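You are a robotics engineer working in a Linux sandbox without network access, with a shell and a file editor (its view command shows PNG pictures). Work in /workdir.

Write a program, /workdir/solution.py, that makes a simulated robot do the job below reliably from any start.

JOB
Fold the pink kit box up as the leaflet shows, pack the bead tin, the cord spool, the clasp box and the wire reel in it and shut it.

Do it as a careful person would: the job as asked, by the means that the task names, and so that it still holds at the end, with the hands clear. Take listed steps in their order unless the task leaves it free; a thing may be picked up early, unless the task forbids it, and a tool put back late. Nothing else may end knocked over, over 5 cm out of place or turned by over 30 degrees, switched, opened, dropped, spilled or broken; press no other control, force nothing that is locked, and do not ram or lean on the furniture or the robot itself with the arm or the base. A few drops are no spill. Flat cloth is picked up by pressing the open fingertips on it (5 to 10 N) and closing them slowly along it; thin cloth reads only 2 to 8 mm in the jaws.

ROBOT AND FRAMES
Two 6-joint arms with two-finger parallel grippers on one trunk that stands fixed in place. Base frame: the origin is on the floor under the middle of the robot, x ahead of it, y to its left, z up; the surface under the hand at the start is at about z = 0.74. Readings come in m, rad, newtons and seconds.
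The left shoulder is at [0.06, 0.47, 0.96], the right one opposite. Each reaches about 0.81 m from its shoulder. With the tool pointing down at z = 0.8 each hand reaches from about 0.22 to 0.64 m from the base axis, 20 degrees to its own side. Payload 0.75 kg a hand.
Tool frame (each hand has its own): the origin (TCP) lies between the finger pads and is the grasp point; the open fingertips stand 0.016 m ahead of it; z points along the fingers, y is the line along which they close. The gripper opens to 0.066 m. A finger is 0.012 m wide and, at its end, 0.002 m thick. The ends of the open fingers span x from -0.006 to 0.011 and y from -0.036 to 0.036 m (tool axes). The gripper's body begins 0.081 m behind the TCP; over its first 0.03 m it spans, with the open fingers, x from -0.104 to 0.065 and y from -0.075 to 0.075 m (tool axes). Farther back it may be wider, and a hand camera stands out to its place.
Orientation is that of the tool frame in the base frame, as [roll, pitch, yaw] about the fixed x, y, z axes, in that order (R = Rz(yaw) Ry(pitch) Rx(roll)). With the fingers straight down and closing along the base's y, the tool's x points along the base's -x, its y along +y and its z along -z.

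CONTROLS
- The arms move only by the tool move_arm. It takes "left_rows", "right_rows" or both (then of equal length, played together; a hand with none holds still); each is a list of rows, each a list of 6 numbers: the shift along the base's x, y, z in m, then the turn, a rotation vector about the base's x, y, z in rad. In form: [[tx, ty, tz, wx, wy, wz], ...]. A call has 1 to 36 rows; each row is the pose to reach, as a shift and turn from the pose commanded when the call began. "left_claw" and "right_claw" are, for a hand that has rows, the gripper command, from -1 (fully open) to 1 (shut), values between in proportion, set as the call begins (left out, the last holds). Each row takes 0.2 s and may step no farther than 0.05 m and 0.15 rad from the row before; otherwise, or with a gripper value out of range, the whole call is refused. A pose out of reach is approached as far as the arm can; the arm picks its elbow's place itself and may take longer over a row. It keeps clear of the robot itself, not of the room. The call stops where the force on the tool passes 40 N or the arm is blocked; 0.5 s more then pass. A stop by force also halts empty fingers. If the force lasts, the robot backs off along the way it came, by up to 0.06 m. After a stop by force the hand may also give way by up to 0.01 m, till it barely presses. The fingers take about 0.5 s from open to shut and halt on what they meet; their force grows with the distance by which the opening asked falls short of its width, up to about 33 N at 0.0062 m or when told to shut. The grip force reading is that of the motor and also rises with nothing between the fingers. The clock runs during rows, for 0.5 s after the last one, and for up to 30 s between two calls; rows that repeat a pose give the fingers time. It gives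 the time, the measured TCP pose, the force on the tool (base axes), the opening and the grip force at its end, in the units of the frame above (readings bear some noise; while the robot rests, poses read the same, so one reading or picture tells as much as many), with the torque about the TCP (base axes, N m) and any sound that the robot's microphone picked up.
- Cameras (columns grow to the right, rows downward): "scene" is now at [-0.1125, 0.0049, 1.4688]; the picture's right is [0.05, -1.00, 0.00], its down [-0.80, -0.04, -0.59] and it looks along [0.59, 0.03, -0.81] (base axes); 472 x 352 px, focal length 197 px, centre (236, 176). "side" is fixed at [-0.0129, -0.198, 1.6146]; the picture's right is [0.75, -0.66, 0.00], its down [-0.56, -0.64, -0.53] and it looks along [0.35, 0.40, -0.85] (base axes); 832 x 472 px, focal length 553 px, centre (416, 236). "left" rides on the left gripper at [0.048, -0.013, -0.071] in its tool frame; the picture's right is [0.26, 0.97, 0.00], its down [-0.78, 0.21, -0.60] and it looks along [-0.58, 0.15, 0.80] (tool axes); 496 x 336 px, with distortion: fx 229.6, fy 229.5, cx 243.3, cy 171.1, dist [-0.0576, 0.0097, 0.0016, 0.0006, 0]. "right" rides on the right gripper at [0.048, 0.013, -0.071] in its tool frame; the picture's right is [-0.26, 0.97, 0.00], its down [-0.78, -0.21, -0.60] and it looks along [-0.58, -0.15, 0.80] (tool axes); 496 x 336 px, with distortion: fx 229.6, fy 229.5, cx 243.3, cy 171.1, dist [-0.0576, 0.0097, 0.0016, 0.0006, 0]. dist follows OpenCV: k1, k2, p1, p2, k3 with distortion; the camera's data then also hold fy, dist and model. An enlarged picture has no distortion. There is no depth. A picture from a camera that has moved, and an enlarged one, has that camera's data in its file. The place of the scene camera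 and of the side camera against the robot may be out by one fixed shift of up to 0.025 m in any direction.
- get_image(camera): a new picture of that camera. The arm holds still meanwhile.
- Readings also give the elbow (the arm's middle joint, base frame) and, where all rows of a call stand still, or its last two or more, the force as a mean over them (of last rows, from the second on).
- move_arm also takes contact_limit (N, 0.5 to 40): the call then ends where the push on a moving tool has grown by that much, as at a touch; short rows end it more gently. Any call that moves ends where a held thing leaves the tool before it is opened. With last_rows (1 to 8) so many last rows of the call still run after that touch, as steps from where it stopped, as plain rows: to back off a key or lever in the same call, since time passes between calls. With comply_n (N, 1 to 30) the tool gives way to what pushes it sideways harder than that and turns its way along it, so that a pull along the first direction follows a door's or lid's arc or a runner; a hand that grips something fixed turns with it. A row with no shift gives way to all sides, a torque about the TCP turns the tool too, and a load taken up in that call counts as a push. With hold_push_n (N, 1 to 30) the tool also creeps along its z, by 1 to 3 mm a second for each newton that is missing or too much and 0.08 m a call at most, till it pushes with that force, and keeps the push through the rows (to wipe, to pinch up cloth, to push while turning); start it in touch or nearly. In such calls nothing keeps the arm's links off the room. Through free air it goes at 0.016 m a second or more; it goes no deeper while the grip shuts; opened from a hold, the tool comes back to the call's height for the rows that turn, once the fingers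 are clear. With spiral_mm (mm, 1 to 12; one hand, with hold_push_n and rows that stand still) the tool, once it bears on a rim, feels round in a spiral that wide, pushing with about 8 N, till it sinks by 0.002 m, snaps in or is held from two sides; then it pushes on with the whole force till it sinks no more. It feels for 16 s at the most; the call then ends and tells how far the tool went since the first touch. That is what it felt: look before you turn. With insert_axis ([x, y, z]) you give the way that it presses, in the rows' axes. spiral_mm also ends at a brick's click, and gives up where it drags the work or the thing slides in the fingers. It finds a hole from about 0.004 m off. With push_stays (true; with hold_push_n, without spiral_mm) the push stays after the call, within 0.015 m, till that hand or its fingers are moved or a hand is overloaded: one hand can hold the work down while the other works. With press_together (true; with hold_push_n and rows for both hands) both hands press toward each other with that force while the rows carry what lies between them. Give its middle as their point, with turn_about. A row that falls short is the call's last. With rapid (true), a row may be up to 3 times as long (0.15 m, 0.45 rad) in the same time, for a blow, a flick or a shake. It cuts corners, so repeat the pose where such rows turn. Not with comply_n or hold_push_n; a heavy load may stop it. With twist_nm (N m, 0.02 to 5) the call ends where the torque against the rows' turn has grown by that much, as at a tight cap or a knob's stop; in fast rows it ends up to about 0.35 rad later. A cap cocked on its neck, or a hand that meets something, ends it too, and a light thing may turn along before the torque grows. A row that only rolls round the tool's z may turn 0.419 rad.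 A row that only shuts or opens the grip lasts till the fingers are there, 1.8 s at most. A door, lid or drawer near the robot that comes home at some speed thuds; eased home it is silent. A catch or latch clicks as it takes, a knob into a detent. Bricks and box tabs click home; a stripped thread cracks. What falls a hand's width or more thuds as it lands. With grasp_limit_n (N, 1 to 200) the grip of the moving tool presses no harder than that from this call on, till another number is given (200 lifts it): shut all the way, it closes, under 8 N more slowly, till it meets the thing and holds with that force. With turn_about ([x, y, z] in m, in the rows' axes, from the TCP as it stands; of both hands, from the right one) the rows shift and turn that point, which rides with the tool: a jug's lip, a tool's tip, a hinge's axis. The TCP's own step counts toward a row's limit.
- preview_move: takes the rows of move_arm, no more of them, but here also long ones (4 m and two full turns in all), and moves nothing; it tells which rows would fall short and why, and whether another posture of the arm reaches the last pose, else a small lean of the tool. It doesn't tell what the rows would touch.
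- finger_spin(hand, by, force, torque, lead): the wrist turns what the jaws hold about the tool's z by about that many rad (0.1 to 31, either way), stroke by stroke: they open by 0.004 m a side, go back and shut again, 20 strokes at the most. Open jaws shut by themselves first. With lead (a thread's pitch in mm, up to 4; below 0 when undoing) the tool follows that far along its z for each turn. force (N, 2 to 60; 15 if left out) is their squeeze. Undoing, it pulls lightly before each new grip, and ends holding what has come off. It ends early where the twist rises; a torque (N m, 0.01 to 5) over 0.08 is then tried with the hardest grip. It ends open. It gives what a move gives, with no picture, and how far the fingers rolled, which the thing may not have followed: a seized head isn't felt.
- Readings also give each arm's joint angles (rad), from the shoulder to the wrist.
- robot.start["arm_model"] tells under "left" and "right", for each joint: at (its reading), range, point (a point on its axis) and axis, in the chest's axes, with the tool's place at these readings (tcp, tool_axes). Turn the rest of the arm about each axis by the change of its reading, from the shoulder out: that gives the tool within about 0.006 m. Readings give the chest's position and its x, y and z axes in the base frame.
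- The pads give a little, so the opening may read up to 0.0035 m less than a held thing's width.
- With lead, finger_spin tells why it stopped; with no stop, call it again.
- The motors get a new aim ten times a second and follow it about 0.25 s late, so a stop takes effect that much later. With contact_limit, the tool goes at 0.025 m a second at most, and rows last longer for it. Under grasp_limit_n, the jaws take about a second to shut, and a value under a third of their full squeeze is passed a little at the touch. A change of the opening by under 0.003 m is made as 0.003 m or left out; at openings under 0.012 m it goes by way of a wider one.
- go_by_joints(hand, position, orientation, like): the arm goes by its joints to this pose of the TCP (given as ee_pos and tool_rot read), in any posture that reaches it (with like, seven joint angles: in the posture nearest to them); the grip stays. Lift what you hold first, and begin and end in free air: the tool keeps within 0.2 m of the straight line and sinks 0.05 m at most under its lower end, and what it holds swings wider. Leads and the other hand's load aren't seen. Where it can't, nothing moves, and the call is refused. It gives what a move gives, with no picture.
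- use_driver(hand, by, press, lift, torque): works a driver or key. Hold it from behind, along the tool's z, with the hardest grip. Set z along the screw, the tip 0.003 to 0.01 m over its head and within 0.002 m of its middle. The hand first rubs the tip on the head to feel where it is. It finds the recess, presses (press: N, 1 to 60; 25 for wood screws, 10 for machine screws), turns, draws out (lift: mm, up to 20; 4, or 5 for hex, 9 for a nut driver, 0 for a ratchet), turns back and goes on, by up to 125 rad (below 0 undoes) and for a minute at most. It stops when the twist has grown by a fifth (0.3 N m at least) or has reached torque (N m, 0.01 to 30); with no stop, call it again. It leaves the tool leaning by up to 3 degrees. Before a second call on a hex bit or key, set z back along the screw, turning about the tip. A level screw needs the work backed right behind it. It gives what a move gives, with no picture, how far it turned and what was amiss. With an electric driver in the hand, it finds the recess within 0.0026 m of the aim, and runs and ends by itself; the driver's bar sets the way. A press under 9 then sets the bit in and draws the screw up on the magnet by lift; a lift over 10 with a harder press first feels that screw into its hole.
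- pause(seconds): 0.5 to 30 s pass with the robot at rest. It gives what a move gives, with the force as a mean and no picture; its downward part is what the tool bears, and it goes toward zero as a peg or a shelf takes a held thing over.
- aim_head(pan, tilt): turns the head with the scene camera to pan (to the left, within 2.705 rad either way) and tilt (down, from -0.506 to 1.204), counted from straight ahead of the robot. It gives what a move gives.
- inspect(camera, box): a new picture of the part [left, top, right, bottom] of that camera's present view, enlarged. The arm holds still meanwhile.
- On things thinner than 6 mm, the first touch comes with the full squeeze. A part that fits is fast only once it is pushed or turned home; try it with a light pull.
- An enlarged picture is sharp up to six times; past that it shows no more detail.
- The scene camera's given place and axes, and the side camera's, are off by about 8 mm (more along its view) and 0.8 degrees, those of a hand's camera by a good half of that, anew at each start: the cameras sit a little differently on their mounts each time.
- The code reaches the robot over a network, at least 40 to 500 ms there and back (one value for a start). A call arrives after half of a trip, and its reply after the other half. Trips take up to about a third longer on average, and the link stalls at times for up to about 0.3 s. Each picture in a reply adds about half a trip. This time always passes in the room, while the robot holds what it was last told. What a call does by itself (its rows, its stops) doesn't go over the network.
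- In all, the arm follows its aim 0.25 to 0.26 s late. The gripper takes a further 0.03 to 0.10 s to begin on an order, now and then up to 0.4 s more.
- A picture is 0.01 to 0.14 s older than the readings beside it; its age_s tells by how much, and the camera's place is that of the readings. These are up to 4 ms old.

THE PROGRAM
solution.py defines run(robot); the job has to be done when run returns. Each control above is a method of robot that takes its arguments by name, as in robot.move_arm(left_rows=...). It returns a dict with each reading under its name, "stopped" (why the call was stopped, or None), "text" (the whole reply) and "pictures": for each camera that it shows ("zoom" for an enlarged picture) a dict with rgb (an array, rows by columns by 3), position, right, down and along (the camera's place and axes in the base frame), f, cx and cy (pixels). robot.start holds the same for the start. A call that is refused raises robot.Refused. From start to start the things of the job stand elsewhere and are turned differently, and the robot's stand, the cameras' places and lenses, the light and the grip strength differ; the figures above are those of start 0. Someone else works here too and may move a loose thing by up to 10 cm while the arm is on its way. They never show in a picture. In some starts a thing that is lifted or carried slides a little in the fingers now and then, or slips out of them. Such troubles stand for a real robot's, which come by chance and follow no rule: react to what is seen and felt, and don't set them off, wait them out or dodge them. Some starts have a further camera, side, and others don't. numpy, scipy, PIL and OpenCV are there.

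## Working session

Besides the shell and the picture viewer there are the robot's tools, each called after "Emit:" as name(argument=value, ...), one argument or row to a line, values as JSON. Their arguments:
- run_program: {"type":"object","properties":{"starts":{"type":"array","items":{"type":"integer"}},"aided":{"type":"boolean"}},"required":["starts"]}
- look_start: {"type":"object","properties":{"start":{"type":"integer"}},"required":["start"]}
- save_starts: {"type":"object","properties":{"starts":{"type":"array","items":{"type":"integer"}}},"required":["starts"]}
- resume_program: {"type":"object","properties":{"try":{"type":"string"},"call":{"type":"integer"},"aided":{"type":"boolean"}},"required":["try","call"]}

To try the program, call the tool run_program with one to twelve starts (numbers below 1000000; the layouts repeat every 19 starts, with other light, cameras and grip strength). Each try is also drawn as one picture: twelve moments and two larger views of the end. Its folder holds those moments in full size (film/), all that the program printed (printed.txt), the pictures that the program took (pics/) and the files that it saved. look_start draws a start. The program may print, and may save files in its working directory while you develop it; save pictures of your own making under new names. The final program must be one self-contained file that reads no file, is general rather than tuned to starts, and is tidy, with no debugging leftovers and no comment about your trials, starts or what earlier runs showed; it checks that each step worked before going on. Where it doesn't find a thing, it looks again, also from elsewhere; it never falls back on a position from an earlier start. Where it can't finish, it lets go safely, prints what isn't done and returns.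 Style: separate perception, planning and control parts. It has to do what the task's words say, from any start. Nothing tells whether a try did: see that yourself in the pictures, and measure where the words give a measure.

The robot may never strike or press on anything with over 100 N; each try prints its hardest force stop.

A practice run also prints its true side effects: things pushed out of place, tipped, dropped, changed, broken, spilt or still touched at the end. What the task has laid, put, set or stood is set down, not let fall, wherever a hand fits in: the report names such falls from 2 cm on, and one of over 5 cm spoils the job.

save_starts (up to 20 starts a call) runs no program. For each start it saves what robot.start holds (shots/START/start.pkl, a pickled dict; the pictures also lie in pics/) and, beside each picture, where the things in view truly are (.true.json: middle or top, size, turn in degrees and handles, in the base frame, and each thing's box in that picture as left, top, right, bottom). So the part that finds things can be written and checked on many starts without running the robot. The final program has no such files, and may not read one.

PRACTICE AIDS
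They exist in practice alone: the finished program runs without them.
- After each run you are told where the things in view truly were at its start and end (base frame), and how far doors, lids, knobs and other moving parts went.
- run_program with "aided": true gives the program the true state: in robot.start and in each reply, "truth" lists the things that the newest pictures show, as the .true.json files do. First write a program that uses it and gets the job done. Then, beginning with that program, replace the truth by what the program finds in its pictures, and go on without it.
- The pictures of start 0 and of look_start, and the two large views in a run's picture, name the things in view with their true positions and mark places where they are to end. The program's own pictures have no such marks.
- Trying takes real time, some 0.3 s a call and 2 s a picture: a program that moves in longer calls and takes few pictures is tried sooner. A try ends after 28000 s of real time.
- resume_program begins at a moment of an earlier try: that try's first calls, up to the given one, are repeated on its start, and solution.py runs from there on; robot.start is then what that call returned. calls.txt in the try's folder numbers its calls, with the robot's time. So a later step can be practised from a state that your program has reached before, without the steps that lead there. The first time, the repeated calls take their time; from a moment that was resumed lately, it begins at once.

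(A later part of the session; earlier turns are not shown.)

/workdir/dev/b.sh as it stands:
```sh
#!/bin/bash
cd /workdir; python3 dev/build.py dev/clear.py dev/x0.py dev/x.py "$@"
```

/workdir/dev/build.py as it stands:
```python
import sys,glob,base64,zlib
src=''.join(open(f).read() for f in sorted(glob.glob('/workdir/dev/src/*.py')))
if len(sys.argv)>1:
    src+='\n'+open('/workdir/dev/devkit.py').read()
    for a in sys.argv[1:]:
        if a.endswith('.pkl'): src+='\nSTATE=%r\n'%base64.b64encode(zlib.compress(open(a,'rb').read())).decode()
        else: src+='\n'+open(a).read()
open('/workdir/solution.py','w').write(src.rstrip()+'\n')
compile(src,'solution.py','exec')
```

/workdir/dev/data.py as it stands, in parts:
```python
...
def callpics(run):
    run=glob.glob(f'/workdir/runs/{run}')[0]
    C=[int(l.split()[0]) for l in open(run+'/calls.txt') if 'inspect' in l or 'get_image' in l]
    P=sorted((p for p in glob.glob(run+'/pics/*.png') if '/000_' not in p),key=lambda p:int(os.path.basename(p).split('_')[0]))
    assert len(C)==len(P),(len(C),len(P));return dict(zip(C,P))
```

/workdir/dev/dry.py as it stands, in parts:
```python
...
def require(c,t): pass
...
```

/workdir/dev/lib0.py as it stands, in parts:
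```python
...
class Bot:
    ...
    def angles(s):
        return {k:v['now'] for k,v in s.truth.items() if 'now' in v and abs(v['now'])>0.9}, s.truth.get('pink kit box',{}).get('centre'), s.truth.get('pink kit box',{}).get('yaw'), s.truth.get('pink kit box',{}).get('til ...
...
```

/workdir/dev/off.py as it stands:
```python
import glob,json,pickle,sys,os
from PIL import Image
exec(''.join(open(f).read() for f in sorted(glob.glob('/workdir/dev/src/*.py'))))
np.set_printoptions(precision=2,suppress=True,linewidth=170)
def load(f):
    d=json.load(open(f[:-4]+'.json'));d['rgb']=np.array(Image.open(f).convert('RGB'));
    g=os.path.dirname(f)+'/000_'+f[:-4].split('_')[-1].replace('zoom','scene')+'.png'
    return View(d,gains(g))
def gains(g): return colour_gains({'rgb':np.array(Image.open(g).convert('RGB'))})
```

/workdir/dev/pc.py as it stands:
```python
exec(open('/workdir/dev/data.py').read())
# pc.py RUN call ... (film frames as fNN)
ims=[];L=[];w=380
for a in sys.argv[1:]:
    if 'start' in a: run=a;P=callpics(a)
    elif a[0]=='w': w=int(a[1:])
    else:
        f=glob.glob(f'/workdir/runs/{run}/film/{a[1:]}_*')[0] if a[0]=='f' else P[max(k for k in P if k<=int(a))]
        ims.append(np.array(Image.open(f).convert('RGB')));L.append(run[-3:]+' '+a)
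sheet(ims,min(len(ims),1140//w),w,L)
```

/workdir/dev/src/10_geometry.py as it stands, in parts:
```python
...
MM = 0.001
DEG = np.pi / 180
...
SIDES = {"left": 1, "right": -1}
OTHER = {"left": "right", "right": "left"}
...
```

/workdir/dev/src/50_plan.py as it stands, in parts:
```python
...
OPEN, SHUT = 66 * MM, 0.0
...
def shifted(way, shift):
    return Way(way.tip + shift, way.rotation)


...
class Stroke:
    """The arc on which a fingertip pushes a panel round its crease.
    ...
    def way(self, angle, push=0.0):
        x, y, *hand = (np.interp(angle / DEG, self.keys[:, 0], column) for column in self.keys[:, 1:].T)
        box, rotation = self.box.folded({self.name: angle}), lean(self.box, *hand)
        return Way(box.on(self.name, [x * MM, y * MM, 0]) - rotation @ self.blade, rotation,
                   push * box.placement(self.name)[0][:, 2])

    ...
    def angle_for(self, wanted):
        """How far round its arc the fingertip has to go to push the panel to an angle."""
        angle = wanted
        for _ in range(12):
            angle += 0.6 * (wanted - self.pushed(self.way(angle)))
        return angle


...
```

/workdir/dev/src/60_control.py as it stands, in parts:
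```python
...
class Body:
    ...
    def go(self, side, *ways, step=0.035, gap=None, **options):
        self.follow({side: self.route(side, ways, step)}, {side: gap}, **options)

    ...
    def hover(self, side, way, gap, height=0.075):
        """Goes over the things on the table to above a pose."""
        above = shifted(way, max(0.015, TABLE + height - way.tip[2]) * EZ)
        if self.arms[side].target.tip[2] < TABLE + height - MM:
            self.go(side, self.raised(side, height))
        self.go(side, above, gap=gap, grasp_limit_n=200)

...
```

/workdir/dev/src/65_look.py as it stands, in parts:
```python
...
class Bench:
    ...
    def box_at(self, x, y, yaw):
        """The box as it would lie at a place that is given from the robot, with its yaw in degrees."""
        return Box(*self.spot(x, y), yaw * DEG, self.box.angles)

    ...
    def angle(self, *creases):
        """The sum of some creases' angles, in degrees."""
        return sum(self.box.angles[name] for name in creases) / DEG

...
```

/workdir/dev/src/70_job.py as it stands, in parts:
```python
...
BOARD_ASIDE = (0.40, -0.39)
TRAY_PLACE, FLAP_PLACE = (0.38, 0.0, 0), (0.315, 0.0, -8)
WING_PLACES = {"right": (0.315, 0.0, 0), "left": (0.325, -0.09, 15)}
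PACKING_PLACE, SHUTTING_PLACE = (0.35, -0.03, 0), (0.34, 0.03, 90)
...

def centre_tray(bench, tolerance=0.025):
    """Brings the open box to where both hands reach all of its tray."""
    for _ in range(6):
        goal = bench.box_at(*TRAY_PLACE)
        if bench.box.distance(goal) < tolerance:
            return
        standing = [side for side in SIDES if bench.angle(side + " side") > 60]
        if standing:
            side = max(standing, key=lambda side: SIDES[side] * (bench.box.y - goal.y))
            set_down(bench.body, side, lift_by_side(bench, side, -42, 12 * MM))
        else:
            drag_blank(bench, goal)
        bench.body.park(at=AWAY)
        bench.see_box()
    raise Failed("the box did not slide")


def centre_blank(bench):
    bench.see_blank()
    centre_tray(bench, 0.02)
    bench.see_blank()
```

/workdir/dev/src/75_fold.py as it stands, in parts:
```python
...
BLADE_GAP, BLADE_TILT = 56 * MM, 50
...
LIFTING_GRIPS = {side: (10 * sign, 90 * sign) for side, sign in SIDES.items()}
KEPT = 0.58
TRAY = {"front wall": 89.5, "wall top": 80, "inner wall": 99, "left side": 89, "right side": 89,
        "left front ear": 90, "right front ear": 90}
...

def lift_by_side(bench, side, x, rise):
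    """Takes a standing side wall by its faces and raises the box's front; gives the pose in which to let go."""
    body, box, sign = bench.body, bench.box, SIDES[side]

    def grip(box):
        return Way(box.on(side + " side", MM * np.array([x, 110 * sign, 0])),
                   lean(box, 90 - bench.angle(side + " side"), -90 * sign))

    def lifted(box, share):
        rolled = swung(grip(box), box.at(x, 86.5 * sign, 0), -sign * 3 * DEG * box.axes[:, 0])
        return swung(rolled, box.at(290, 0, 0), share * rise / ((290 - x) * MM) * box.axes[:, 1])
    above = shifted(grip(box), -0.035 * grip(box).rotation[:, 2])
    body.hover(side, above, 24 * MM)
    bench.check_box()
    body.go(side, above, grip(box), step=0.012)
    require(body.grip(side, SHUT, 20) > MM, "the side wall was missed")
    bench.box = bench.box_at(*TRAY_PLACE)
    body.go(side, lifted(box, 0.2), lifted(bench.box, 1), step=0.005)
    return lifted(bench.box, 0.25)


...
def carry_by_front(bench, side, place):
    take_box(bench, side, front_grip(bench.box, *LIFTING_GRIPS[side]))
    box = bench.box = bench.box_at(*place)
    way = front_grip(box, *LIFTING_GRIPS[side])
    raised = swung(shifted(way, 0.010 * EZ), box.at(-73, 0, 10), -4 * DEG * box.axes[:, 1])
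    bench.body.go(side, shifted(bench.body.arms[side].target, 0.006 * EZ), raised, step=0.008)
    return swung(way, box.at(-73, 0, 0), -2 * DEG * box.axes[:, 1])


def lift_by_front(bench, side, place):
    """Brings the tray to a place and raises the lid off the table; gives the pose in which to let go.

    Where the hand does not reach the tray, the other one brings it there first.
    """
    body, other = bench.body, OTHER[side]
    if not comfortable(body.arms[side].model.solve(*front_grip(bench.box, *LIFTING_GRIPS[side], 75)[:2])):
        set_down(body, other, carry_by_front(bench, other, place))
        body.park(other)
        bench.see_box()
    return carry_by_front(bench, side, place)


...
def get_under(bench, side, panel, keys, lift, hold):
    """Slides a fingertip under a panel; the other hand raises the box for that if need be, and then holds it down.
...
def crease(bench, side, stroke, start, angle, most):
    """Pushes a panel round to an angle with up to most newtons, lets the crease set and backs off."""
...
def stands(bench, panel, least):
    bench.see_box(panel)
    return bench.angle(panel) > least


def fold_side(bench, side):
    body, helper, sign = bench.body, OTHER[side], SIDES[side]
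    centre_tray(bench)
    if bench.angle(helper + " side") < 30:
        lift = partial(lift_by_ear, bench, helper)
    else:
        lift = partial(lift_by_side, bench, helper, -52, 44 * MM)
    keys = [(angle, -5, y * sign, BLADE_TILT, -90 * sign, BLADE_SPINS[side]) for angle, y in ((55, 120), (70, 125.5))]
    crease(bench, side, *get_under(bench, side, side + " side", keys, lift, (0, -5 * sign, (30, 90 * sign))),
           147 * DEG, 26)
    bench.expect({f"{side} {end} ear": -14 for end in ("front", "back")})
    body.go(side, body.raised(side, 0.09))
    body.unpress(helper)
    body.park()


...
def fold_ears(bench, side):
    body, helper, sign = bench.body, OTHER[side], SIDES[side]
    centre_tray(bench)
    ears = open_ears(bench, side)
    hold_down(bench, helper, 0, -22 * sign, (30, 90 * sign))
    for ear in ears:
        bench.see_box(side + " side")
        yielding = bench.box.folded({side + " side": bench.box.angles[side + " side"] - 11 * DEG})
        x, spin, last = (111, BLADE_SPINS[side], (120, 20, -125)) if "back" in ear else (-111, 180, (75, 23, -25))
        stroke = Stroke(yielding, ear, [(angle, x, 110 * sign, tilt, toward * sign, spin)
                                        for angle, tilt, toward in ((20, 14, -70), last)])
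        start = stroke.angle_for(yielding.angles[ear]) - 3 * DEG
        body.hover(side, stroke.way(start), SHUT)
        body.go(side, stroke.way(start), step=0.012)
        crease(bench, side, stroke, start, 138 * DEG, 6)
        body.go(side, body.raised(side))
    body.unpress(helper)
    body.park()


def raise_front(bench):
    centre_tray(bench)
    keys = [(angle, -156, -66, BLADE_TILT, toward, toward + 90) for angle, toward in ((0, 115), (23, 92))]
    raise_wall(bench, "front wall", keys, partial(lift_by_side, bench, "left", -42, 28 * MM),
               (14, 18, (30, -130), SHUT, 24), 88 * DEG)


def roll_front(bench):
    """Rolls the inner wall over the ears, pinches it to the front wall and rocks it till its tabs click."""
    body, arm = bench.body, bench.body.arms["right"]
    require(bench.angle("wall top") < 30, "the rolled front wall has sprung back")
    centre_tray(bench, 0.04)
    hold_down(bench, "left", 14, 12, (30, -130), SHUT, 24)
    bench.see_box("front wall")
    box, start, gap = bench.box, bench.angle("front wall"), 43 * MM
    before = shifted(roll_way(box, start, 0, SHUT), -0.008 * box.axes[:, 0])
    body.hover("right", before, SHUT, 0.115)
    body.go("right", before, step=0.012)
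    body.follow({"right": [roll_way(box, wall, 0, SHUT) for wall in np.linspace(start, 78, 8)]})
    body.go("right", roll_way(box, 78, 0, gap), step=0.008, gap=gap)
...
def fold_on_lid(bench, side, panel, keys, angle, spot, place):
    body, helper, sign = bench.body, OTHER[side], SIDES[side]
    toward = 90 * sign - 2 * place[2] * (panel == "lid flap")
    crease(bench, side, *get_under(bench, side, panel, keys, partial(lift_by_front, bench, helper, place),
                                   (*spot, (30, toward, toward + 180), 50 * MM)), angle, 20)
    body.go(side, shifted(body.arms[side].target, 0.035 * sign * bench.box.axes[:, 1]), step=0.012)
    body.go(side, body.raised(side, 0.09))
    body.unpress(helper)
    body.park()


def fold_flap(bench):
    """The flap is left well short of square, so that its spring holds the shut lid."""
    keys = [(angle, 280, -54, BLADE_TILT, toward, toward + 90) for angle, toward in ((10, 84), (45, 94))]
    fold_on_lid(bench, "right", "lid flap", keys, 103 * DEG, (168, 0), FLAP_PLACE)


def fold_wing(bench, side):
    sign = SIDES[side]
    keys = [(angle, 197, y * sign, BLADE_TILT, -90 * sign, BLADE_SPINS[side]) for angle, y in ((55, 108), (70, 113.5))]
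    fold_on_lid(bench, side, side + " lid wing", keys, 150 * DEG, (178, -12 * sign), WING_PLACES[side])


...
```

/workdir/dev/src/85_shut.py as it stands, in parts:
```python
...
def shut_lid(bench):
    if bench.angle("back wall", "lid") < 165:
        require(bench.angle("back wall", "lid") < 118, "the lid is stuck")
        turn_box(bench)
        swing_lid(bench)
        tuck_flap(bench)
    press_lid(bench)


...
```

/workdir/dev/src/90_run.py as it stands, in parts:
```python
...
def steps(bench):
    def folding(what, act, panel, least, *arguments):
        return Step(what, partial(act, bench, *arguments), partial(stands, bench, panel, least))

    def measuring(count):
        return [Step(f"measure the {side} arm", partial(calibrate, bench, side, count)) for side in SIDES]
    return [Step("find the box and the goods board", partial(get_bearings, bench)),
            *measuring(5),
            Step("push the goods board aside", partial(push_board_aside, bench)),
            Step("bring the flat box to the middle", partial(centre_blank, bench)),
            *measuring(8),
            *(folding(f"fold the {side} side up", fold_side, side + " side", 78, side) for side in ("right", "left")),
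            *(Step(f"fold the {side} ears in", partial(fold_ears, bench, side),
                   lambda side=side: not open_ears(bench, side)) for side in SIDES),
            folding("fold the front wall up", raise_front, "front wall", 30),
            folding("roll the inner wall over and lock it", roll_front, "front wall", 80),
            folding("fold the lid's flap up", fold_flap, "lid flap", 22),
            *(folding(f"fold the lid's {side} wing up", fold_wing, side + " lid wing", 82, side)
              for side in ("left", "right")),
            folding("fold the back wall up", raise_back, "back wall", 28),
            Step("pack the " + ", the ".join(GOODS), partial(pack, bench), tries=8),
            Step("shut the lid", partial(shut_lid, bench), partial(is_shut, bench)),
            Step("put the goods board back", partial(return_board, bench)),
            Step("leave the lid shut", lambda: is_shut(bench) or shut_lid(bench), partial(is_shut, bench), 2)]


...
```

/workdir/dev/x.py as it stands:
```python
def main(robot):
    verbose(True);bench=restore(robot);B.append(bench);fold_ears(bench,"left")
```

```bash
cd /workdir; python3 - <<'EOF'
s=open('dev/src/75_fold.py').read()
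a=s.index('        x, spin, last =');b=s.index('        body.hover(side, stroke.way(start), SHUT)')
s=s[:a]+'''        stroke = Stroke(yielding, ear, np.array(EAR_KEYS[ear.split()[1]]) * [1, 1, sign, 1, sign, sign])
        start = stroke.angle_for(yielding.angles[ear]) - 10 * DEG
'''+s[b:]
s=s.replace('KEPT = 0.58\n','''# An ear is first pushed low and near its end, where it folds sooner than its side wall tips.
EAR_KEYS = {"front": [(35, -118, 100, 20, -90, -90), (95, -111, 110, 23, -25, -90)],
            "back": [(35, 115, 100, 28, -90, 90), (110, 111, 110, 20, -125, 90)]}
KEPT = 0.58
''')
open('dev/src/75_fold.py','w').write(s)
EOF
python3 dev/dry.py 18,8,8 14,-10,-10 2>&1 | grep "fold_ears\|rror" | cut -c1-110
```

```text
   !! clearance -23 left rail stand-20 call 100 hover<fold_ears<dry
   !! clearance -23 left rail stand-20 call 101 fold_ears<dry
   !! clearance -20 left body stand-20 call 102 crease<fold_ears<dry
   !! uneasy left [-1.08, 0.54, 1.81, 0.5, 0.51, -3.06] 6 of 21 call 108 crease<fold_ears<dry
   !! uneasy left [-1.08, 0.54, 1.81, 0.5, 0.51, -3.06] 7 of 13 call 110 crease<fold_ears<dry
   !! uneasy right [1.11, 0.57, 1.75, -0.49, 0.55, 3.07] 7 of 21 call 127 crease<fold_ears<dry
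   !! uneasy right [1.11, 0.57, 1.75, -0.49, 0.55, 3.07] 8 of 13 call 129 crease<fold_ears<dry
   !! clearance -2 left rail deck-20 call 116 fold_ears<dry
   !! clearance -13 left rail deck-20 call 117 crease<fold_ears<dry
   !! uneasy left [-1.15, 0.56, 1.78, 0.51, 0.55, -3.13] 7 of 21 call 117 crease<fold_ears<dry
   !! clearance -4 left rail deck-20 call 119 crease<fold_ears<dry
   !! uneasy left [-1.15, 0.56, 1.78, 0.51, 0.55, -3.13] 8 of 13 call 119 crease<fold_ears<dry
   !! clearance -2 right rail deck-20 call 135 fold_ears<dry
   !! clearance -13 right rail deck-20 call 136 crease<fold_ears<dry
   !! uneasy right [1.13, 0.52, 1.86, -0.54, 0.51, -3.14] 7 of 21 call 136 crease<fold_ears<dry
   !! clearance -4 right rail deck-20 call 138 crease<fold_ears<dry
   !! uneasy right [1.13, 0.52, 1.86, -0.54, 0.51, -3.14] 8 of 13 call 138 crease<fold_ears<dry
```

```bash
cd /workdir; sed -i 's/(95, -111, 110, 23, -25, -90)/(110, -111, 110, 23, -25, -180)/' dev/src/75_fold.py; for k in "38,-48,90" "36,-55,80"; do echo $k; X="EAR_KEYS['back'][0]=(35,115,100,$k)" python3 dev/dry.py 18,8,8 14,-10,-10 2>&1 | grep "fold_ears\|rror" | cut -c1-110; done
```

```text
38,-48,90
   !! uneasy left [-0.63, 0.53, 1.78, -0.63, 0.22, 1.51] 2 of 19 call 100 hover<fold_ears<dry
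   !! clearance -6 left rail stand-20 call 101 fold_ears<dry
   !! uneasy left [-0.63, 0.64, 1.78, -1.05, 0.15, 1.95] 6 of 6 call 101 fold_ears<dry
   !! clearance -5 left rail stand-20 call 102 crease<fold_ears<dry
   !! uneasy left [-0.68, 0.73, 1.64, -0.71, 0.15, 1.57] 10 of 20 call 102 crease<fold_ears<dry
   !! uneasy left [-0.68, 0.73, 1.64, -0.68, 0.15, 1.53] 6 of 18 call 104 crease<fold_ears<dry
   !! uneasy left [-0.66, 0.59, 1.67, -0.44, 0.25, 1.3] 2 of 2 call 105 fold_ears<dry
   !! uneasy left [-0.67, 0.55, 1.72, -0.46, 0.28, 1.01] 5 of 32 call 106 hover<fold_ears<dry
   !! uneasy right [0.66, 0.55, 1.73, 0.51, 0.23, -1.38] 2 of 19 call 119 hover<fold_ears<dry
   !! uneasy right [0.66, 0.66, 1.73, 0.87, 0.15, -1.74] 6 of 6 call 120 fold_ears<dry
   !! uneasy right [0.71, 0.75, 1.59, 0.53, 0.16, -1.37] 10 of 20 call 121 crease<fold_ears<dry
   !! uneasy right [0.71, 0.75, 1.59, 0.5, 0.16, -1.33] 6 of 18 call 123 crease<fold_ears<dry
   !! uneasy right [0.69, 0.61, 1.62, 0.35, 0.27, -1.19] 2 of 2 call 124 fold_ears<dry
   !! uneasy right [0.7, 0.59, 1.65, 0.37, 0.28, -1.0] 3 of 32 call 125 hover<fold_ears<dry
   !! uneasy left [-0.67, 0.48, 1.82, -0.53, 0.24, 1.3] 3 of 19 call 109 hover<fold_ears<dry
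   !! uneasy left [-0.69, 0.63, 1.79, -1.0, 0.11, 1.85] 6 of 6 call 110 fold_ears<dry
   !! uneasy left [-0.73, 0.72, 1.65, -0.55, 0.12, 1.36] 10 of 20 call 111 crease<fold_ears<dry
   !! uneasy left [-0.75, 0.73, 1.63, -0.42, 0.13, 1.22] 7 of 18 call 113 crease<fold_ears<dry
   !! uneasy left [-0.72, 0.58, 1.68, -0.32, 0.23, 1.14] 2 of 2 call 114 fold_ears<dry
   !! uneasy left [-0.74, 0.53, 1.74, -0.36, 0.27, 0.76] 7 of 32 call 115 hover<fold_ears<dry
   !! clearance -2 left rail deck-20 call 116 fold_ears<dry
   !! clearance -13 left rail deck-20 call 117 crease<fold_ears<dry
   !! clearance -3 left rail deck-20 call 119 crease<fold_ears<dry
   !! uneasy right [0.63, 0.46, 1.88, 0.71, 0.23, -1.52] 3 of 22 call 128 hover<fold_ears<dry
   !! uneasy right [0.65, 0.6, 1.85, 1.29, 0.12, -2.17] 6 of 6 call 129 fold_ears<dry
   !! uneasy right [0.7, 0.69, 1.72, 0.87, 0.11, -1.71] 10 of 20 call 130 crease<fold_ears<dry
   !! uneasy right [0.72, 0.7, 1.7, 0.72, 0.11, -1.54] 7 of 18 call 132 crease<fold_ears<dry
   !! uneasy right [0.68, 0.55, 1.74, 0.46, 0.21, -1.31] 2 of 2 call 133 fold_ears<dry
   !! uneasy right [0.7, 0.49, 1.82, 0.49, 0.26, -0.82] 8 of 32 call 134 hover<fold_ears<dry
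   !! clearance -2 right rail deck-20 call 135 fold_ears<dry
   !! clearance -13 right rail deck-20 call 136 crease<fold_ears<dry
   !! clearance -3 right rail deck-20 call 138 crease<fold_ears<dry
36,-55,80
   !! clearance -5 left rail stand-20 call 101 fold_ears<dry
   !! uneasy left [-0.59, 0.65, 1.74, -0.93, 0.27, 2.0] 5 of 6 call 101 fold_ears<dry
   !! clearance -3 left rail stand-20 call 102 crease<fold_ears<dry
   !! uneasy left [-0.64, 0.74, 1.62, -0.8, 0.26, 1.83] 9 of 20 call 102 crease<fold_ears<dry
   !! uneasy left [-0.66, 0.74, 1.58, -0.7, 0.27, 1.71] 5 of 17 call 104 crease<fold_ears<dry
   !! uneasy right [0.62, 0.69, 1.69, 0.91, 0.25, -1.96] 4 of 6 call 120 fold_ears<dry
   !! uneasy right [0.66, 0.76, 1.57, 0.7, 0.27, -1.71] 9 of 20 call 121 crease<fold_ears<dry
   !! uneasy right [0.68, 0.76, 1.54, 0.64, 0.28, -1.64] 4 of 17 call 123 crease<fold_ears<dry
   !! uneasy left [-0.65, 0.64, 1.76, -0.91, 0.23, 1.93] 6 of 6 call 110 fold_ears<dry
   !! uneasy left [-0.69, 0.73, 1.63, -0.75, 0.23, 1.74] 9 of 20 call 111 crease<fold_ears<dry
   !! uneasy left [-0.72, 0.74, 1.6, -0.63, 0.24, 1.6] 5 of 17 call 113 crease<fold_ears<dry
   !! uneasy left [-0.7, 0.66, 1.63, -0.58, 0.28, 1.56] 1 of 2 call 114 fold_ears<dry
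   !! clearance -2 left rail deck-20 call 116 fold_ears<dry
   !! clearance -13 left rail deck-20 call 117 crease<fold_ears<dry
   !! clearance -3 left rail deck-20 call 119 crease<fold_ears<dry
   !! uneasy right [0.61, 0.61, 1.81, 1.04, 0.23, -2.1] 6 of 6 call 129 fold_ears<dry
   !! uneasy right [0.66, 0.7, 1.69, 0.9, 0.23, -1.92] 9 of 20 call 130 crease<fold_ears<dry
   !! uneasy right [0.69, 0.71, 1.66, 0.78, 0.23, -1.78] 5 of 17 call 132 crease<fold_ears<dry
   !! uneasy right [0.66, 0.63, 1.69, 0.7, 0.27, -1.71] 1 of 2 call 133 fold_ears<dry
   !! clearance -2 right rail deck-20 call 135 fold_ears<dry
   !! clearance -13 right rail deck-20 call 136 crease<fold_ears<dry
   !! clearance -3 right rail deck-20 call 138 crease<fold_ears<dry
```

```bash
cd /workdir; python3 - <<'EOF'
s=open('dev/src/75_fold.py').read()
a=s.index('EAR_KEYS =');b=s.index('KEPT =')
s=s[:a]+'''EAR_KEYS = {"front": [(30, -118, 100, 20, -100, -90), (70, -113, 106, 20, -65, -160), (100, -111, 110, 23, -25, -180)],
            "back": [(35, 115, 100, 28, -85, 90), (110, 111, 110, 20, -125, 90)]}
'''+s[b:]
s=s.replace('def lift_by_side(bench, side, x, rise):\n    """Takes a standing side wall by its faces and raises the box\'s front; gives the pose in which to let go."""','def lift_by_side(bench, side, x, rise, place):\n    """Brings the box to a place by a standing side wall and raises its front; gives the pose in which to let go."""')
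s=s.replace("bench.box = bench.box_at(*TRAY_PLACE)","bench.box = bench.box_at(*place)")
s=s.replace('''    centre_tray(bench)
    if bench.angle(helper''','''    slide_tray(bench, TRAY_PLACES[side])
    if bench.angle(helper''').replace("helper, -52, 44 * MM)","helper, -52, 44 * MM, TRAY_PLACES[side])")
s=s.replace('''    centre_tray(bench)
    ears =''','''    slide_tray(bench, TRAY_PLACES[side])
    ears =''')
s=s.replace("centre_tray(bench)","slide_tray(bench, MIDDLE)").replace("centre_tray(bench, 0.04)","slide_tray(bench, MIDDLE, 0.04)").replace('"left", -42, 28 * MM)','"left", -42, 28 * MM, MIDDLE)')
open('dev/src/75_fold.py','w').write(s)
s=open('dev/src/70_job.py').read()
s=s.replace('TRAY_PLACE, FLAP_PLACE = (0.38, 0.0, 0), (0.315, 0.0, -8)\n','MIDDLE, FLAP_PLACE = (0.38, 0.0, 0), (0.315, 0.0, -8)\nTRAY_PLACES = {"right": MIDDLE, "left": (0.38, -0.045, 0)}\n')
s=s.replace('''def centre_tray(bench, tolerance=0.025):
    """Brings the open box to where both hands reach all of its tray."""''','''def slide_tray(bench, place, tolerance=0.025):
    """Brings the open box to a place, by a side wall if one stands.""\"''').replace("goal = bench.box_at(*TRAY_PLACE)","goal = bench.box_at(*place)").replace("-42, 12 * MM))","-42, 12 * MM, place))").replace("centre_tray(bench, 0.02)","slide_tray(bench, MIDDLE, 0.02)")
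open('dev/src/70_job.py','w').write(s)
EOF
python3 dev/dry.py 18,8,8 14,-10,-10 2>&1 | grep -v "cube deck\|calibrate" | cut -c1-110 | head -24
```

```text
   !! clearance -1 left cube stand-20 call 218 hover<get_under<fold_on_lid<fold_wing
   !! clearance 0 left cube stand-20 call 220 get_under<fold_on_lid<fold_wing<dry
   !! clearance 0 left cube stand-20 call 221 get_under<fold_on_lid<fold_wing<dry
start 18 [0.01 0.01] calls 384 t 959
   !! clearance -7 left rail deck-20 call 126 crease<fold_ears<dry
   !! clearance 0 left rail deck-20 call 128 crease<fold_ears<dry
   !! clearance -7 right rail deck-20 call 153 crease<fold_ears<dry
   !! clearance 0 right rail deck-20 call 155 crease<fold_ears<dry
   !! clearance -6 right finger1 deck-20 call 187 roll_front<dry
   !! clearance 1 right finger1 deck-20 call 188 roll_front<dry
start 14 [-0.01 -0.01] calls 401 t 1003
```

```bash
cd /workdir; echo 'def main(robot): work(robot,9)' > dev/x.py; dev/b.sh runs/071_start18/ck_9.pkl && echo ok
```

```text
ok
```

Emit:
resume_program(
  try="071_start18",
  call=202,
  aided=true,
)

```text
start 18: the program ran to its end; ended at 1194 s after 426 calls; force stops 3, the hardest at 44 N; side effects: kit board was pushed out of place; picture: runs/074_start18/film.png
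truly, at the start (base frame, m): pink kit box middle [0.343, -0.031, 0.741], turned -59.0 degrees; bead tin middle [0.384, -0.364, 0.759], turned -99.0 degrees; pink kit box inside top [0.345, -0.031, 0.743], turned -59.0 degrees; cord spool middle [0.396, -0.285, 0.759], turned -99.0 degrees; clasp box middle [0.317, -0.273, 0.759], turned -99.0 degrees; wire reel middle [0.305, -0.352, 0.758], turned -99.0 degrees; pink kit box front wall middle [0.261, -0.08, 0.741], turned to -0.0 degrees (shut 90.0, open 0.0); pink kit box left side middle [0.287, 0.063, 0.741], turned to 0.0 degrees (shut 90.0, open 0.0); pink kit box left front ear middle [0.203, 0.013, 0.741], turned to -0.0 degrees (shut 90.0, open 0.0); pink kit box wall top middle [0.238, -0.094, 0.741], turned to -0.0 degrees (shut 90.0, open 0.0); pink kit box inner wall middle [0.216, -0.107, 0.741], turned to -0.0 degrees (shut 90.0, open 0.0); pink kit box back wall middle [0.425, 0.017, 0.741], turned to -0.0 degrees (shut 90.0, open 0.0); pink kit box left back ear middle [0.369, 0.111, 0.741], turned to 0.0 degrees (shut 90.0, open 0.0); pink kit box right side middle [0.4, -0.126, 0.741], turned to 0.0 degrees (shut 90.0, open 0.0); pink kit box right front ear middle [0.316, -0.176, 0.741], turned to -0.0 degrees (shut 90.0, open 0.0); pink kit box right back ear middle [0.481, -0.078, 0.741], turned to 0.0 degrees (shut 90.0, open 0.0)
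truly, at the end (base frame, m): pink kit box middle [0.366, 0.002, 0.741], turned 4.0 degrees; bead tin middle [0.401, -0.016, 0.752], turned -7.0 degrees; pink kit box inside top [0.366, 0.004, 0.743], turned 4.0 degrees; cord spool middle [0.398, 0.038, 0.752], turned -6.0 degrees; clasp box middle [0.329, 0.033, 0.752], turned -86.0 degrees; wire reel middle [0.333, -0.02, 0.751], turned -5.0 degrees; goods board middle [0.398, -0.379, 0.745], turned -98.0 degrees; pink kit box lid middle [0.36, 0.083, 0.842], turned to 54.9 degrees (shut 90.0, open 0.0); pink kit box lid flap middle [0.362, 0.053, 0.921], turned to 19.9 degrees (shut 90.0, open 0.0); pink kit box left lid wing middle [0.279, 0.06, 0.84], turned to 87.6 degrees (shut 90.0, open 0.0); kit box leaflet middle [0.641, 0.398, 0.873], turned -103.0 degrees; pink kit box back wall middle [0.36, 0.088, 0.76], turned to 51.9 degrees (shut 90.0, open 0.0); pink kit box left front ear middle [0.313, -0.07, 0.765], turned to 89.6 degrees (shut 90.0, open 0.0); pink kit box wall top middle [0.371, -0.066, 0.789], turned to 80.0 degrees (shut 90.0, open 0.0); pink kit box left back ear middle [0.301, 0.067, 0.765], turned to 87.4 degrees (shut 90.0, open 0.0); pink kit box right lid wing middle [0.444, 0.072, 0.84], turned to 87.3 degrees (shut 90.0, open 0.0)
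truly, parts that move: pink kit box front wall turns from 90 (shut) to 0 (open) degrees: -0 at the start, -0 to 90.9 on the way, 89.5 at the end; pink kit box left side turns from 90 (shut) to 0 (open) degrees: 0 at the start, 0 to 91.2 on the way, 89.1 at the end; pink kit box left front ear turns from 90 (shut) to 0 (open) degrees: -0 at the start, -12.5 to 153.8 on the way, 89.6 at the end; pink kit box wall top turns from 90 (shut) to 0 (open) degrees: -0 at the start, -0 to 97.8 on the way, 80 at the end; pink kit box inner wall turns from 90 (shut) to 0 (open) degrees: -0 at the start, -0 to 107.9 on the way, 99 at the end; pink kit box back wall turns from 90 (shut) to 0 (open) degrees: -0 at the start, -1.1 to 90.6 on the way, 51.9 at the end; pink kit box left back ear turns from 90 (shut) to 0 (open) degrees: 0 at the start, -12.5 to 148.8 on the way, 87.4 at the end; pink kit box right side turns from 90 (shut) to 0 (open) degrees: 0 at the start, 0 to 91.7 on the way, 89.1 at the end
Trouble trying to shut the lid: a move was cut short: stopped in row 10 (left hand): the force on the tool passed its limit at 44 N (the readings are from after the stop); the commanded pose is now the measured one
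Trouble trying to shut the lid: a move was cut short: stopped in row 10 (left hand): the force on the tool passed its limit at 40 N (the readings are from after the stop); the commanded pose is now the measured one
Trouble trying to shut the lid: a move was cut short: stopped in row 10 (left hand): the force on the tool passed its limit at 40 N (the readings are from after the stop); the commanded pose is now the measured one
NOT DONE shut the lid
```

```bash
cd /workdir; cat > dev/lg.sh <<'EOF'
#!/bin/bash
# lg.sh RUN FIRST LAST : compact log of steps
awk -v a=$2 -v b=$3 '/^=====/{k=$2} k>=a && k<=b' /workdir/runs/$1/out.txt | grep -v "cube deck\|CHECKPOINT" | sed -E 's/ (fw=(89|90)|iw=99|wt=80|[lr]s=89|[lr]fe=(89|90)|[lr]be=8.|tilt 0)//g; s/ t[0-9]+\]/]/; s/agree //; s/ +/ /g' | cut -c1-${4:-130}
EOF
chmod +x dev/lg.sh; dev/lg.sh 074_start18 9 17 | grep -v "^box [^:]*$\|^press" ; dev/lg.sh 074_start18 18 18 | head -24
```

```text
===== 9 fold the left ears in [202]
grip left 2.0 [206]
box 395 -62 0.0 0.85 ls:82 [213] rbe=-13 rfe=-13 rs=84
ear lfe -14
ear lbe -14
box 395 -61 0.2 0.86 ls:82 err [1.6 0.3] 0.3 [221] lbe=-12 lfe=-12 ls=82 rbe=-13 rfe=-13 rs=84
box 394 -61 0.2 0.85 ls:81 err [1. 0.3] 0.3 [229] ls=81 rbe=-13 rfe=-13 rs=84
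box 396 -63 -0.1 0.86 ls:82 err [1.4 0.1] 0.2 [239] ls=83 rbe=-13 rfe=-13 rs=84
ear lfe 86
ear lbe 90
===== 10 fold the right ears in [240]
grip right 2.0 [244]
box 392 -15 -0.3 0.87 rs:81 err [1.1 1.1] 0.2 [251] ls=83 rfe=-13 rs=81
ear rfe -14
ear rbe -14
box 392 -16 -0.5 0.86 rs:81 err [1.3 0.3] -0.3 [259] ls=83 rbe=-13 rfe=-13 rs=81
box 392 -16 -0.5 0.86 rs:77 err [1.3 0.3] -0.3 [267] ls=83 rs=78
box 392 -17 -0.2 0.88 rs:82 err [0.8 0. ] -0.1 [277] ls=83 rfe=91 rs=82
ear rfe 88
ear rbe 90
===== 11 fold the front wall up [278]
grip left 2.0 [282]
box 393 -7 -3.7 0.86 fw:7 err [0.8 0.3] 0.1 [297] fw=7 ls=84 rfe=91 rs=82 wt=2
box 394 -5 -5.0 0.90 fw:48 err [ 0.8 -0.4] 0.1 [304] fw=47 iw=1 ls=84 rfe=91 rs=82 wt=1
===== 12 roll the inner wall over and lock it [304]
box 394 -5 -5.2 0.90 fw:48 err [ 1.2 -0.1] 0.0 [311] fw=47 iw=1 ls=84 rfe=91 rs=82 wt=1
grip right 19.2 [320]
 >> 322 heard: click, click
box 394 -4 -5.0 0.91 fw:87 err [0.8 0.2] 0.1 [327]
===== 13 fold the lid's flap up [327]
grip left 8.4 [331]
box 331 -18 -8.1 0.81 lf:42 err [2.7 1.4] 0.1 [346] llw=2 l=2 lf=10 tilt 3
box 325 -11 -10.5 0.91 lf:75 err [ 0.1 -0. ] 0.1 [354]
===== 14 fold the lid's left wing up [354]
grip right 8.4 [358]
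box 337 -107 15.6 0.89 llw:13 err [ 0.6 -0.6] 0.0 [374] llw=20 lf=14 rlw=2
box 337 -107 15.3 0.89 llw:87 err [ 0. -0.7] 0.0 [383]
===== 15 fold the lid's right wing up [383]
grip right 8.4 [387]
grip left 8.4 [397]
box 326 -15 0.0 0.91 rlw:15 err [ 0.2 -0.1] -0.0 [412] iw=98 llw=90 lf=14 rlw=14
box 326 -15 0.4 0.91 rlw:89 err [-0.2 0.3] -0.1 [420] iw=98
===== 16 fold the back wall up [420]
grip left 8.4 [424]
box 362 -47 0.6 0.88 bw:15 err [0.1 0.1] 0.3 [439] iw=98 l=3 rlw=89 wt=81
box 363 -48 -0.3 0.75 bw:39 err [0.8 0. ] -0.3 [446] iw=98 rlw=89 wt=81
===== 17 pack the bead tin, the cord spool, the clasp box, the wire reel [446]
board [ 407. -402.9] -10 0.90 [0.399, -0.382, 0.745] -99.0 [447]
goods (array([ 79., -402., 10.]), 0) (array([ 12., -308., 10.]), 81) (array([ 92., -322., 10.]), 0) (array([ -1., -387., 10.]), 0)
below clasp box [ 12. -309.] 0.78
grip right 32.8 [455]
goods (array([ 79., -402., 10.]), 0) (array([30., 34., 3.]), 0) (array([ 91., -321., 10.]), 0) (array([ -1., -387., 10.]), 0) [466
below cord spool [ 91. -321.] 0.84
grip right 38.8 [471]
goods (array([ 79., -402., 10.]), 0) (array([29., 33., 3.]), 0) (array([ 27., -33., 3.]), 0) (array([ -1., -387., 10.]), 0) [482]
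below wire reel [ -1. -388.] 0.99
grip right 42.8 [487]
goods (array([ 80., -402., 10.]), 0) (array([29., 33., 3.]), 0) (array([ 27., -34., 3.]), 0) (array([-25., 32., 3.]), 0) [498]
below bead tin [ 80. -401.] 0.98
grip right 41.6 [503]
goods (array([-23., -33., 3.]), 0) (array([29., 33., 3.]), 0) (array([ 27., -34., 3.]), 0) (array([-25., 32., 3.]), 0) [514]
===== 18 shut the lid [514]
box 364 -48 -0.4 0.70 err [2.6 0.2] -0.6 [516] bw=42 iw=98 wt=81
grip right 8.4 [518]
box 353 16 89.6 0.77 bw:41 lf:18 err [-0.5 1.7] -0.3 [523] iw=100 lf=14 wt=81
box 356 16 89.4 0.91 l:69 lf:30 err [-0.3 1.1] -0.1 [533] bw=90 lbe=90 llw=90 l=69 lf=34
box 356 15 89.4 0.78 l:80 err [-0.5 1.6] 0.2 [544] llw=89 l=84 lf=26 rlw=88
press right z55.5
box 357 16 89.4 0.94 bw:51 l:53 lf:18 err [-0.3 2. ] -0.1 [553] bw=50 llw=89 l=53 lf=20 rlw=88
box 357 16 89.5 0.92 err [-0.3 1.9] 0.0 [555] l=53 lf=20 rlw=88
grip right 8.4 [557]
box 352 16 90.1 0.93 bw:50 lf:18 err [-0.3 1.6] -0.3 [562] bw=50 iw=100 wt=81
 >> 569 stopped in row 10 (left hand): the force on the tool passed its limit at 44 N (the readings are from after the stop); the 
PRINT Trouble trying to shut the lid: a move was cut short: stopped in row 10 (left hand): the force on the tool passed its limit 
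box 378 -11 94.1 0.92 bw:53 l:55 lf:15 [576] bw=52 llw=88 l=55 lf=20 rlw=87
box 378 -11 94.1 0.91 bw:53 l:55 lf:15 [577] bw=52 llw=88 l=55 lf=20 rlw=87
box 378 -11 93.9 0.92 bw:53 l:55 lf:16 [578] bw=52 llw=88 l=55 lf=20 rlw=87
box 377 -11 93.9 0.92 err [-0.2 1.8] 0.2 [580] l=55 lf=20 rlw=87
grip right 8.4 [582]
box 353 15 89.8 0.92 bw:51 lf:16 err [0.1 1.6] 0.2 [587] bw=51 iw=100
 >> 594 stopped in row 10 (left hand): the force on the tool passed its limit at 40 N (the readings are from after the stop); the 
PRINT Trouble trying to shut the lid: a move was cut short: stopped in row 10 (left hand): the force on the tool passed its limit 
box 377 -15 93.4 0.92 bw:54 l:55 lf:16 [601] bw=52 llw=88 l=55 lf=20 rlw=87
box 377 -15 93.4 0.92 bw:53 l:55 lf:17 [602] bw=52 llw=88 l=55 lf=20 rlw=87
box 377 -15 93.3 0.93 bw:53 l:55 lf:17 [603] bw=52 llw=88 l=55 lf=20 rlw=87
```

```bash
cd /workdir; dev/lg.sh 074_start18 13 13; grep -h "^def fold_flap" -A22 dev/src_067/75_fold.py | head -30; grep -h "^lid flap" runs/06[67]*/out.txt | sed 's/array//g' | sed -E 's/ (fw=(89|90)|iw=99|wt=80|[lr]s=89|[lr]fe=(89|90)|[lr]be=8.)//g' | cut -c1-110; python3 dev/pc.py 074_start18 340 346 354
```

```text
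===== 13 fold the lid's flap up [327]
box 394 -5 -5.2 0.90 err [ 0.8 -0.3] 0.0 [329]
grip left 8.4 [331]
box 328 -18 -7.6 0.68 err [ 1.4 -0.4] 0.2 [341] bw=2 l=2 tilt 2
press left z12.7
box 331 -18 -8.1 0.81 lf:42 err [2.7 1.4] 0.1 [346] llw=2 l=2 lf=10 tilt 3
box 325 -11 -10.5 0.91 lf:75 err [ 0.1 -0. ] 0.1 [354]
def fold_flap(bench):
    fold_on_lid(bench, "right", "lid flap", [(angle, 280, -54, BLADE_TILT, toward, toward + 90)
                                             for angle, toward in ((10, 84), (45, 94))], 98 * DEG, (168, 0), -8 * DEG)


def fold_wing(bench, side):
    sign = SIDES[side]
    fold_on_lid(bench, side, side + " lid wing", [(angle, 197, y * sign, BLADE_TILT, -90 * sign)
                                                  for angle, y in ((55, 108), (70, 113.5))], 150 * DEG, (178, -12 * sign))


def raise_back(bench):
    """Turns the lid up like a page, so that the back wall folds up with it."""
    body = bench.body
    keys = [(angle, 160, -69, BLADE_TILT, 90, spin) for angle, spin in ((10, 180), (85, 265))]
    release = lift_by_front(bench, "left", PACKING_SPOT)
    slide_under(bench, "right", Stroke(bench.box, "back wall", keys, BLADE_GAP), bench.box.axes[:, 1], release)
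    hold_down(bench, "left", -8, 5, lean(bench.box, 20, -90, 90), 50 * MM)
    bench.see_box("lid")
    stroke = Stroke(bench.box, "back wall", keys, BLADE_GAP)
    body.follow({"right": stroke.arc(4 * DEG, 90 * DEG, 2)})
    body.wait(4)
    bench.note("back", 0)
lid flap 4 N 102 [306 t538] iw=100 lf=94 [0.3, 0.009, 0.742] -9.0 tilt 0 ('l', ([166.7,  -2.8,   7.6]), ([ 1. 
lid flap 4 N 103 [300 t623] iw=98 llw=1 lf=92 [0.307, 0.011, 0.742] -8.0 tilt 0 ('l', ([167. ,   2.1,   4.8]),
lid flap 4 N 101 [303 t598] ls=90 lf=93 [0.303, 0.007, 0.742] -10.0 tilt 0 ('l', ([166.4,   0.8,   8.1]), ([ 1
lid flap 4 N 101 [286 t587] iw=100 llw=1 lf=96 rbe=91 [0.317, 0.001, 0.742] -11.0 tilt 0 ('l', ([165.5,   4.2,Traceback (most recent call last):
  File "/workdir/dev/pc.py", line 5, in <module>
    if 'start' in a: run=a;P=callpics(a)
                             ~~~~~~~~^^^
  File "<string>", line 44, in callpics
AssertionError: (167, 87)
```

View /workdir/dev/m.png

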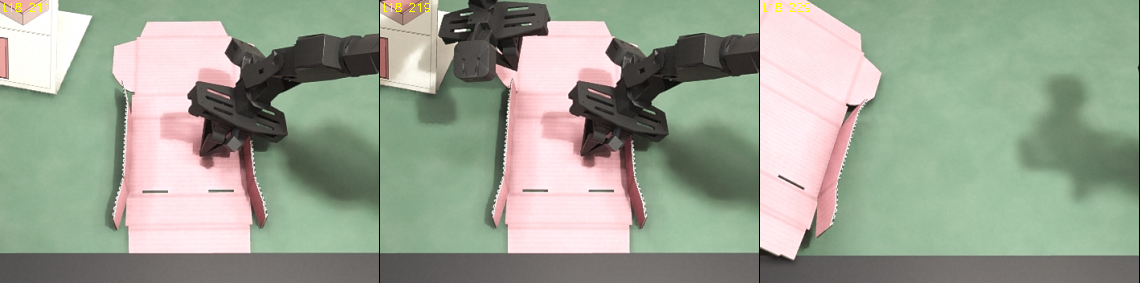

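```bash
cd /workdir; sed -i 's/    assert len(C)==len(P),(len(C),len(P));return dict(zip(C,P))/    return dict(zip(C[-len(P):],P))/' dev/data.py; sed -i '2a if os.path.exists("/workdir/dev/m.png"): os.remove("/workdir/dev/m.png")' dev/pc.py; python3 dev/pc.py 074_start18 341 346 354; grep -h "^def fold_on_lid" -A16 dev/src_067/75_fold.py;  grep -h "^def slide_under" -A12 dev/src_067/75_fold.py
```

```text
def fold_on_lid(bench, side, panel, keys, angle, hold, yaw=0.0):
    helper, sign = OTHER[side], SIDES[side]
    release = lift_by_front(bench, helper, LID_SPOT, yaw)
    bench.note("lifted", 0)
    slide_under(bench, side, Stroke(bench.box, panel, keys, BLADE_GAP), -sign * bench.box.axes[:, 1], release)
    toward = 90 * sign - 2 * yaw / DEG
    hold_down(bench, helper, *hold, lean(bench.box, 30, toward, toward + 180), 50 * MM)
    bench.see_box(panel)
    crease(bench, side, Stroke(bench.box, panel, keys, BLADE_GAP), 10 * DEG, angle, 20)
    bench.body.go(side, shifted(bench.arms[side].target, 0.035 * sign * bench.box.axes[:, 1]), step=0.012)
    bench.body.go(side, bench.raised(side, 0.09))
    bench.unpress(helper)
    bench.park()
    bench.see_box(panel)


def fold_flap(bench):
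def slide_under(bench, side, stroke, inward, release):
    """Slides a fingertip under the panel that the other hand holds up, which then lets go."""
    body, helper = bench.body, OTHER[side]
    under = shifted(stroke.way(0), 5 * MM * EZ)
    before = shifted(under, -0.03 * inward)
    bench.hover(side, before, stroke.gap)
    body.go(side, shifted(before, 0.012 * EZ))
    body.go(side, before, under, step=0.006)
    body.go(helper, release, step=0.006)
    body.grip(helper, max(bench.arms[helper].gap + 7 * MM, 20 * MM))
    body.go(helper, shifted(release, -0.04 * release.rotation[:, 2]), step=0.012)
```

View /workdir/dev/m.png

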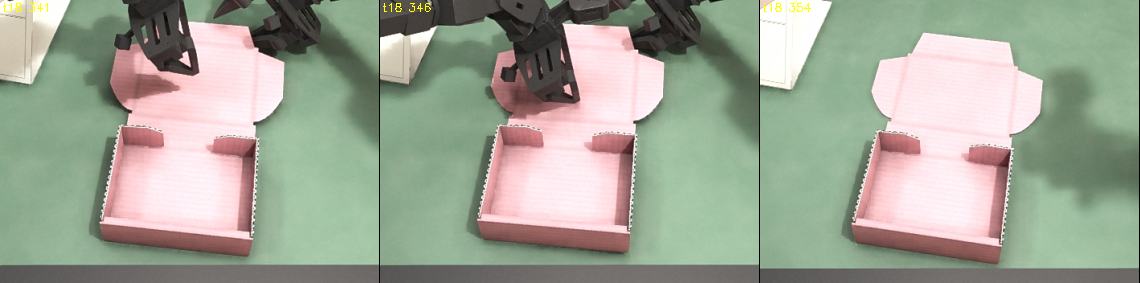

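```bash
cd /workdir; python3 - <<'EOF'
s=open('dev/src/75_fold.py').read()
a=s.index('def fold_on_lid');b=s.index('    body.go(side, shifted(body.arms[side].target, 0.035')
s=s[:a]+'''def fold_on_lid(bench, side, panel, keys, angle, place, hold):
    body, helper, sign = bench.body, OTHER[side], SIDES[side]
    x, y, tilt, toward = hold
    crease(bench, side, *get_under(bench, side, panel, keys, partial(lift_by_front, bench, helper, place),
                                   (x, y, (tilt, toward, toward + 180), 50 * MM)), angle, 20)
'''+s[b:]
a=s.index('    keys = [(angle, 280');b=s.index('def fold_wing')
s=s[:a]+'''    keys = [(angle, x, -54, BLADE_TILT, 112, 202) for angle, x in ((20, 281), (60, 283))]
    fold_on_lid(bench, "right", "lid flap", keys, 98 * DEG, FLAP_PLACE, (185, -10, 36, -35))


'''+s[b:]
s=s.replace('150 * DEG, (178, -12 * sign), WING_PLACES[side])','150 * DEG, WING_PLACES[side], (178, -12 * sign, 30, 90 * sign))')
s=s.replace("the other one brings it there first.","the other one first brings it nearer.").replace("carry_by_front(bench, other, place))","carry_by_front(bench, other, NEAR))")
open('dev/src/75_fold.py','w').write(s)
s=open('dev/src/70_job.py').read()
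s=s.replace('MIDDLE, FLAP_PLACE = (0.38, 0.0, 0), (0.315, 0.0, -8)','MIDDLE, NEAR, FLAP_PLACE = (0.38, 0.0, 0), (0.315, 0.0, 0), (0.32, 0.05, -25)').replace('{"right": (0.315, 0.0, 0),','{"right": NEAR,')
open('dev/src/70_job.py','w').write(s)
s=open('dev/src/90_run.py').read()
s=s.replace('''82, side)
              for side in ("left", "right")),''','''82, side)
              for side in ("right", "left")),''').replace('"lid flap", 22)','"lid flap", 33)')
open('dev/src/90_run.py','w').write(s)
s=open('dev/src/85_shut.py').read()
s=s.replace('require(bench.angle("back wall", "lid") < 118, "the lid is stuck")','require(bench.angle("lid") < 30, "the lid has sprung open")')
open('dev/src/85_shut.py','w').write(s)
EOF
python3 dev/dry.py 18,8,8 4,10,-10 14,-10,-10 2>&1 | grep -v "cube deck\|calibrate\|fold_ears\|roll_front" | cut -c1-120 | head -24
```

```text
   !! clearance -1 left cube stand-20 call 241 hover<get_under<fold_on_lid<fold_wing
   !! clearance 0 left cube stand-20 call 243 get_under<fold_on_lid<fold_wing<dry
   !! clearance 0 left cube stand-20 call 244 get_under<fold_on_lid<fold_wing<dry
start 18 [0.01 0.01] calls 384 t 962
   !! uneasy left [-0.67, 0.91, 1.29, -1.23, 0.51, -2.94] 4 of 13 call 262 crease<fold_on_lid<fold_wing<dry
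   !! uneasy left [-0.67, 0.9, 1.29, -1.23, 0.51, -2.94] 5 of 10 call 264 crease<fold_on_lid<fold_wing<dry
start 4 [ 0.01 -0.01] calls 400 t 992
start 14 [-0.01 -0.01] calls 401 t 1006
```

```bash
cd /workdir; echo 'def main(robot): work(robot)' > dev/x.py; dev/b.sh && echo ok
```

```text
ok
```

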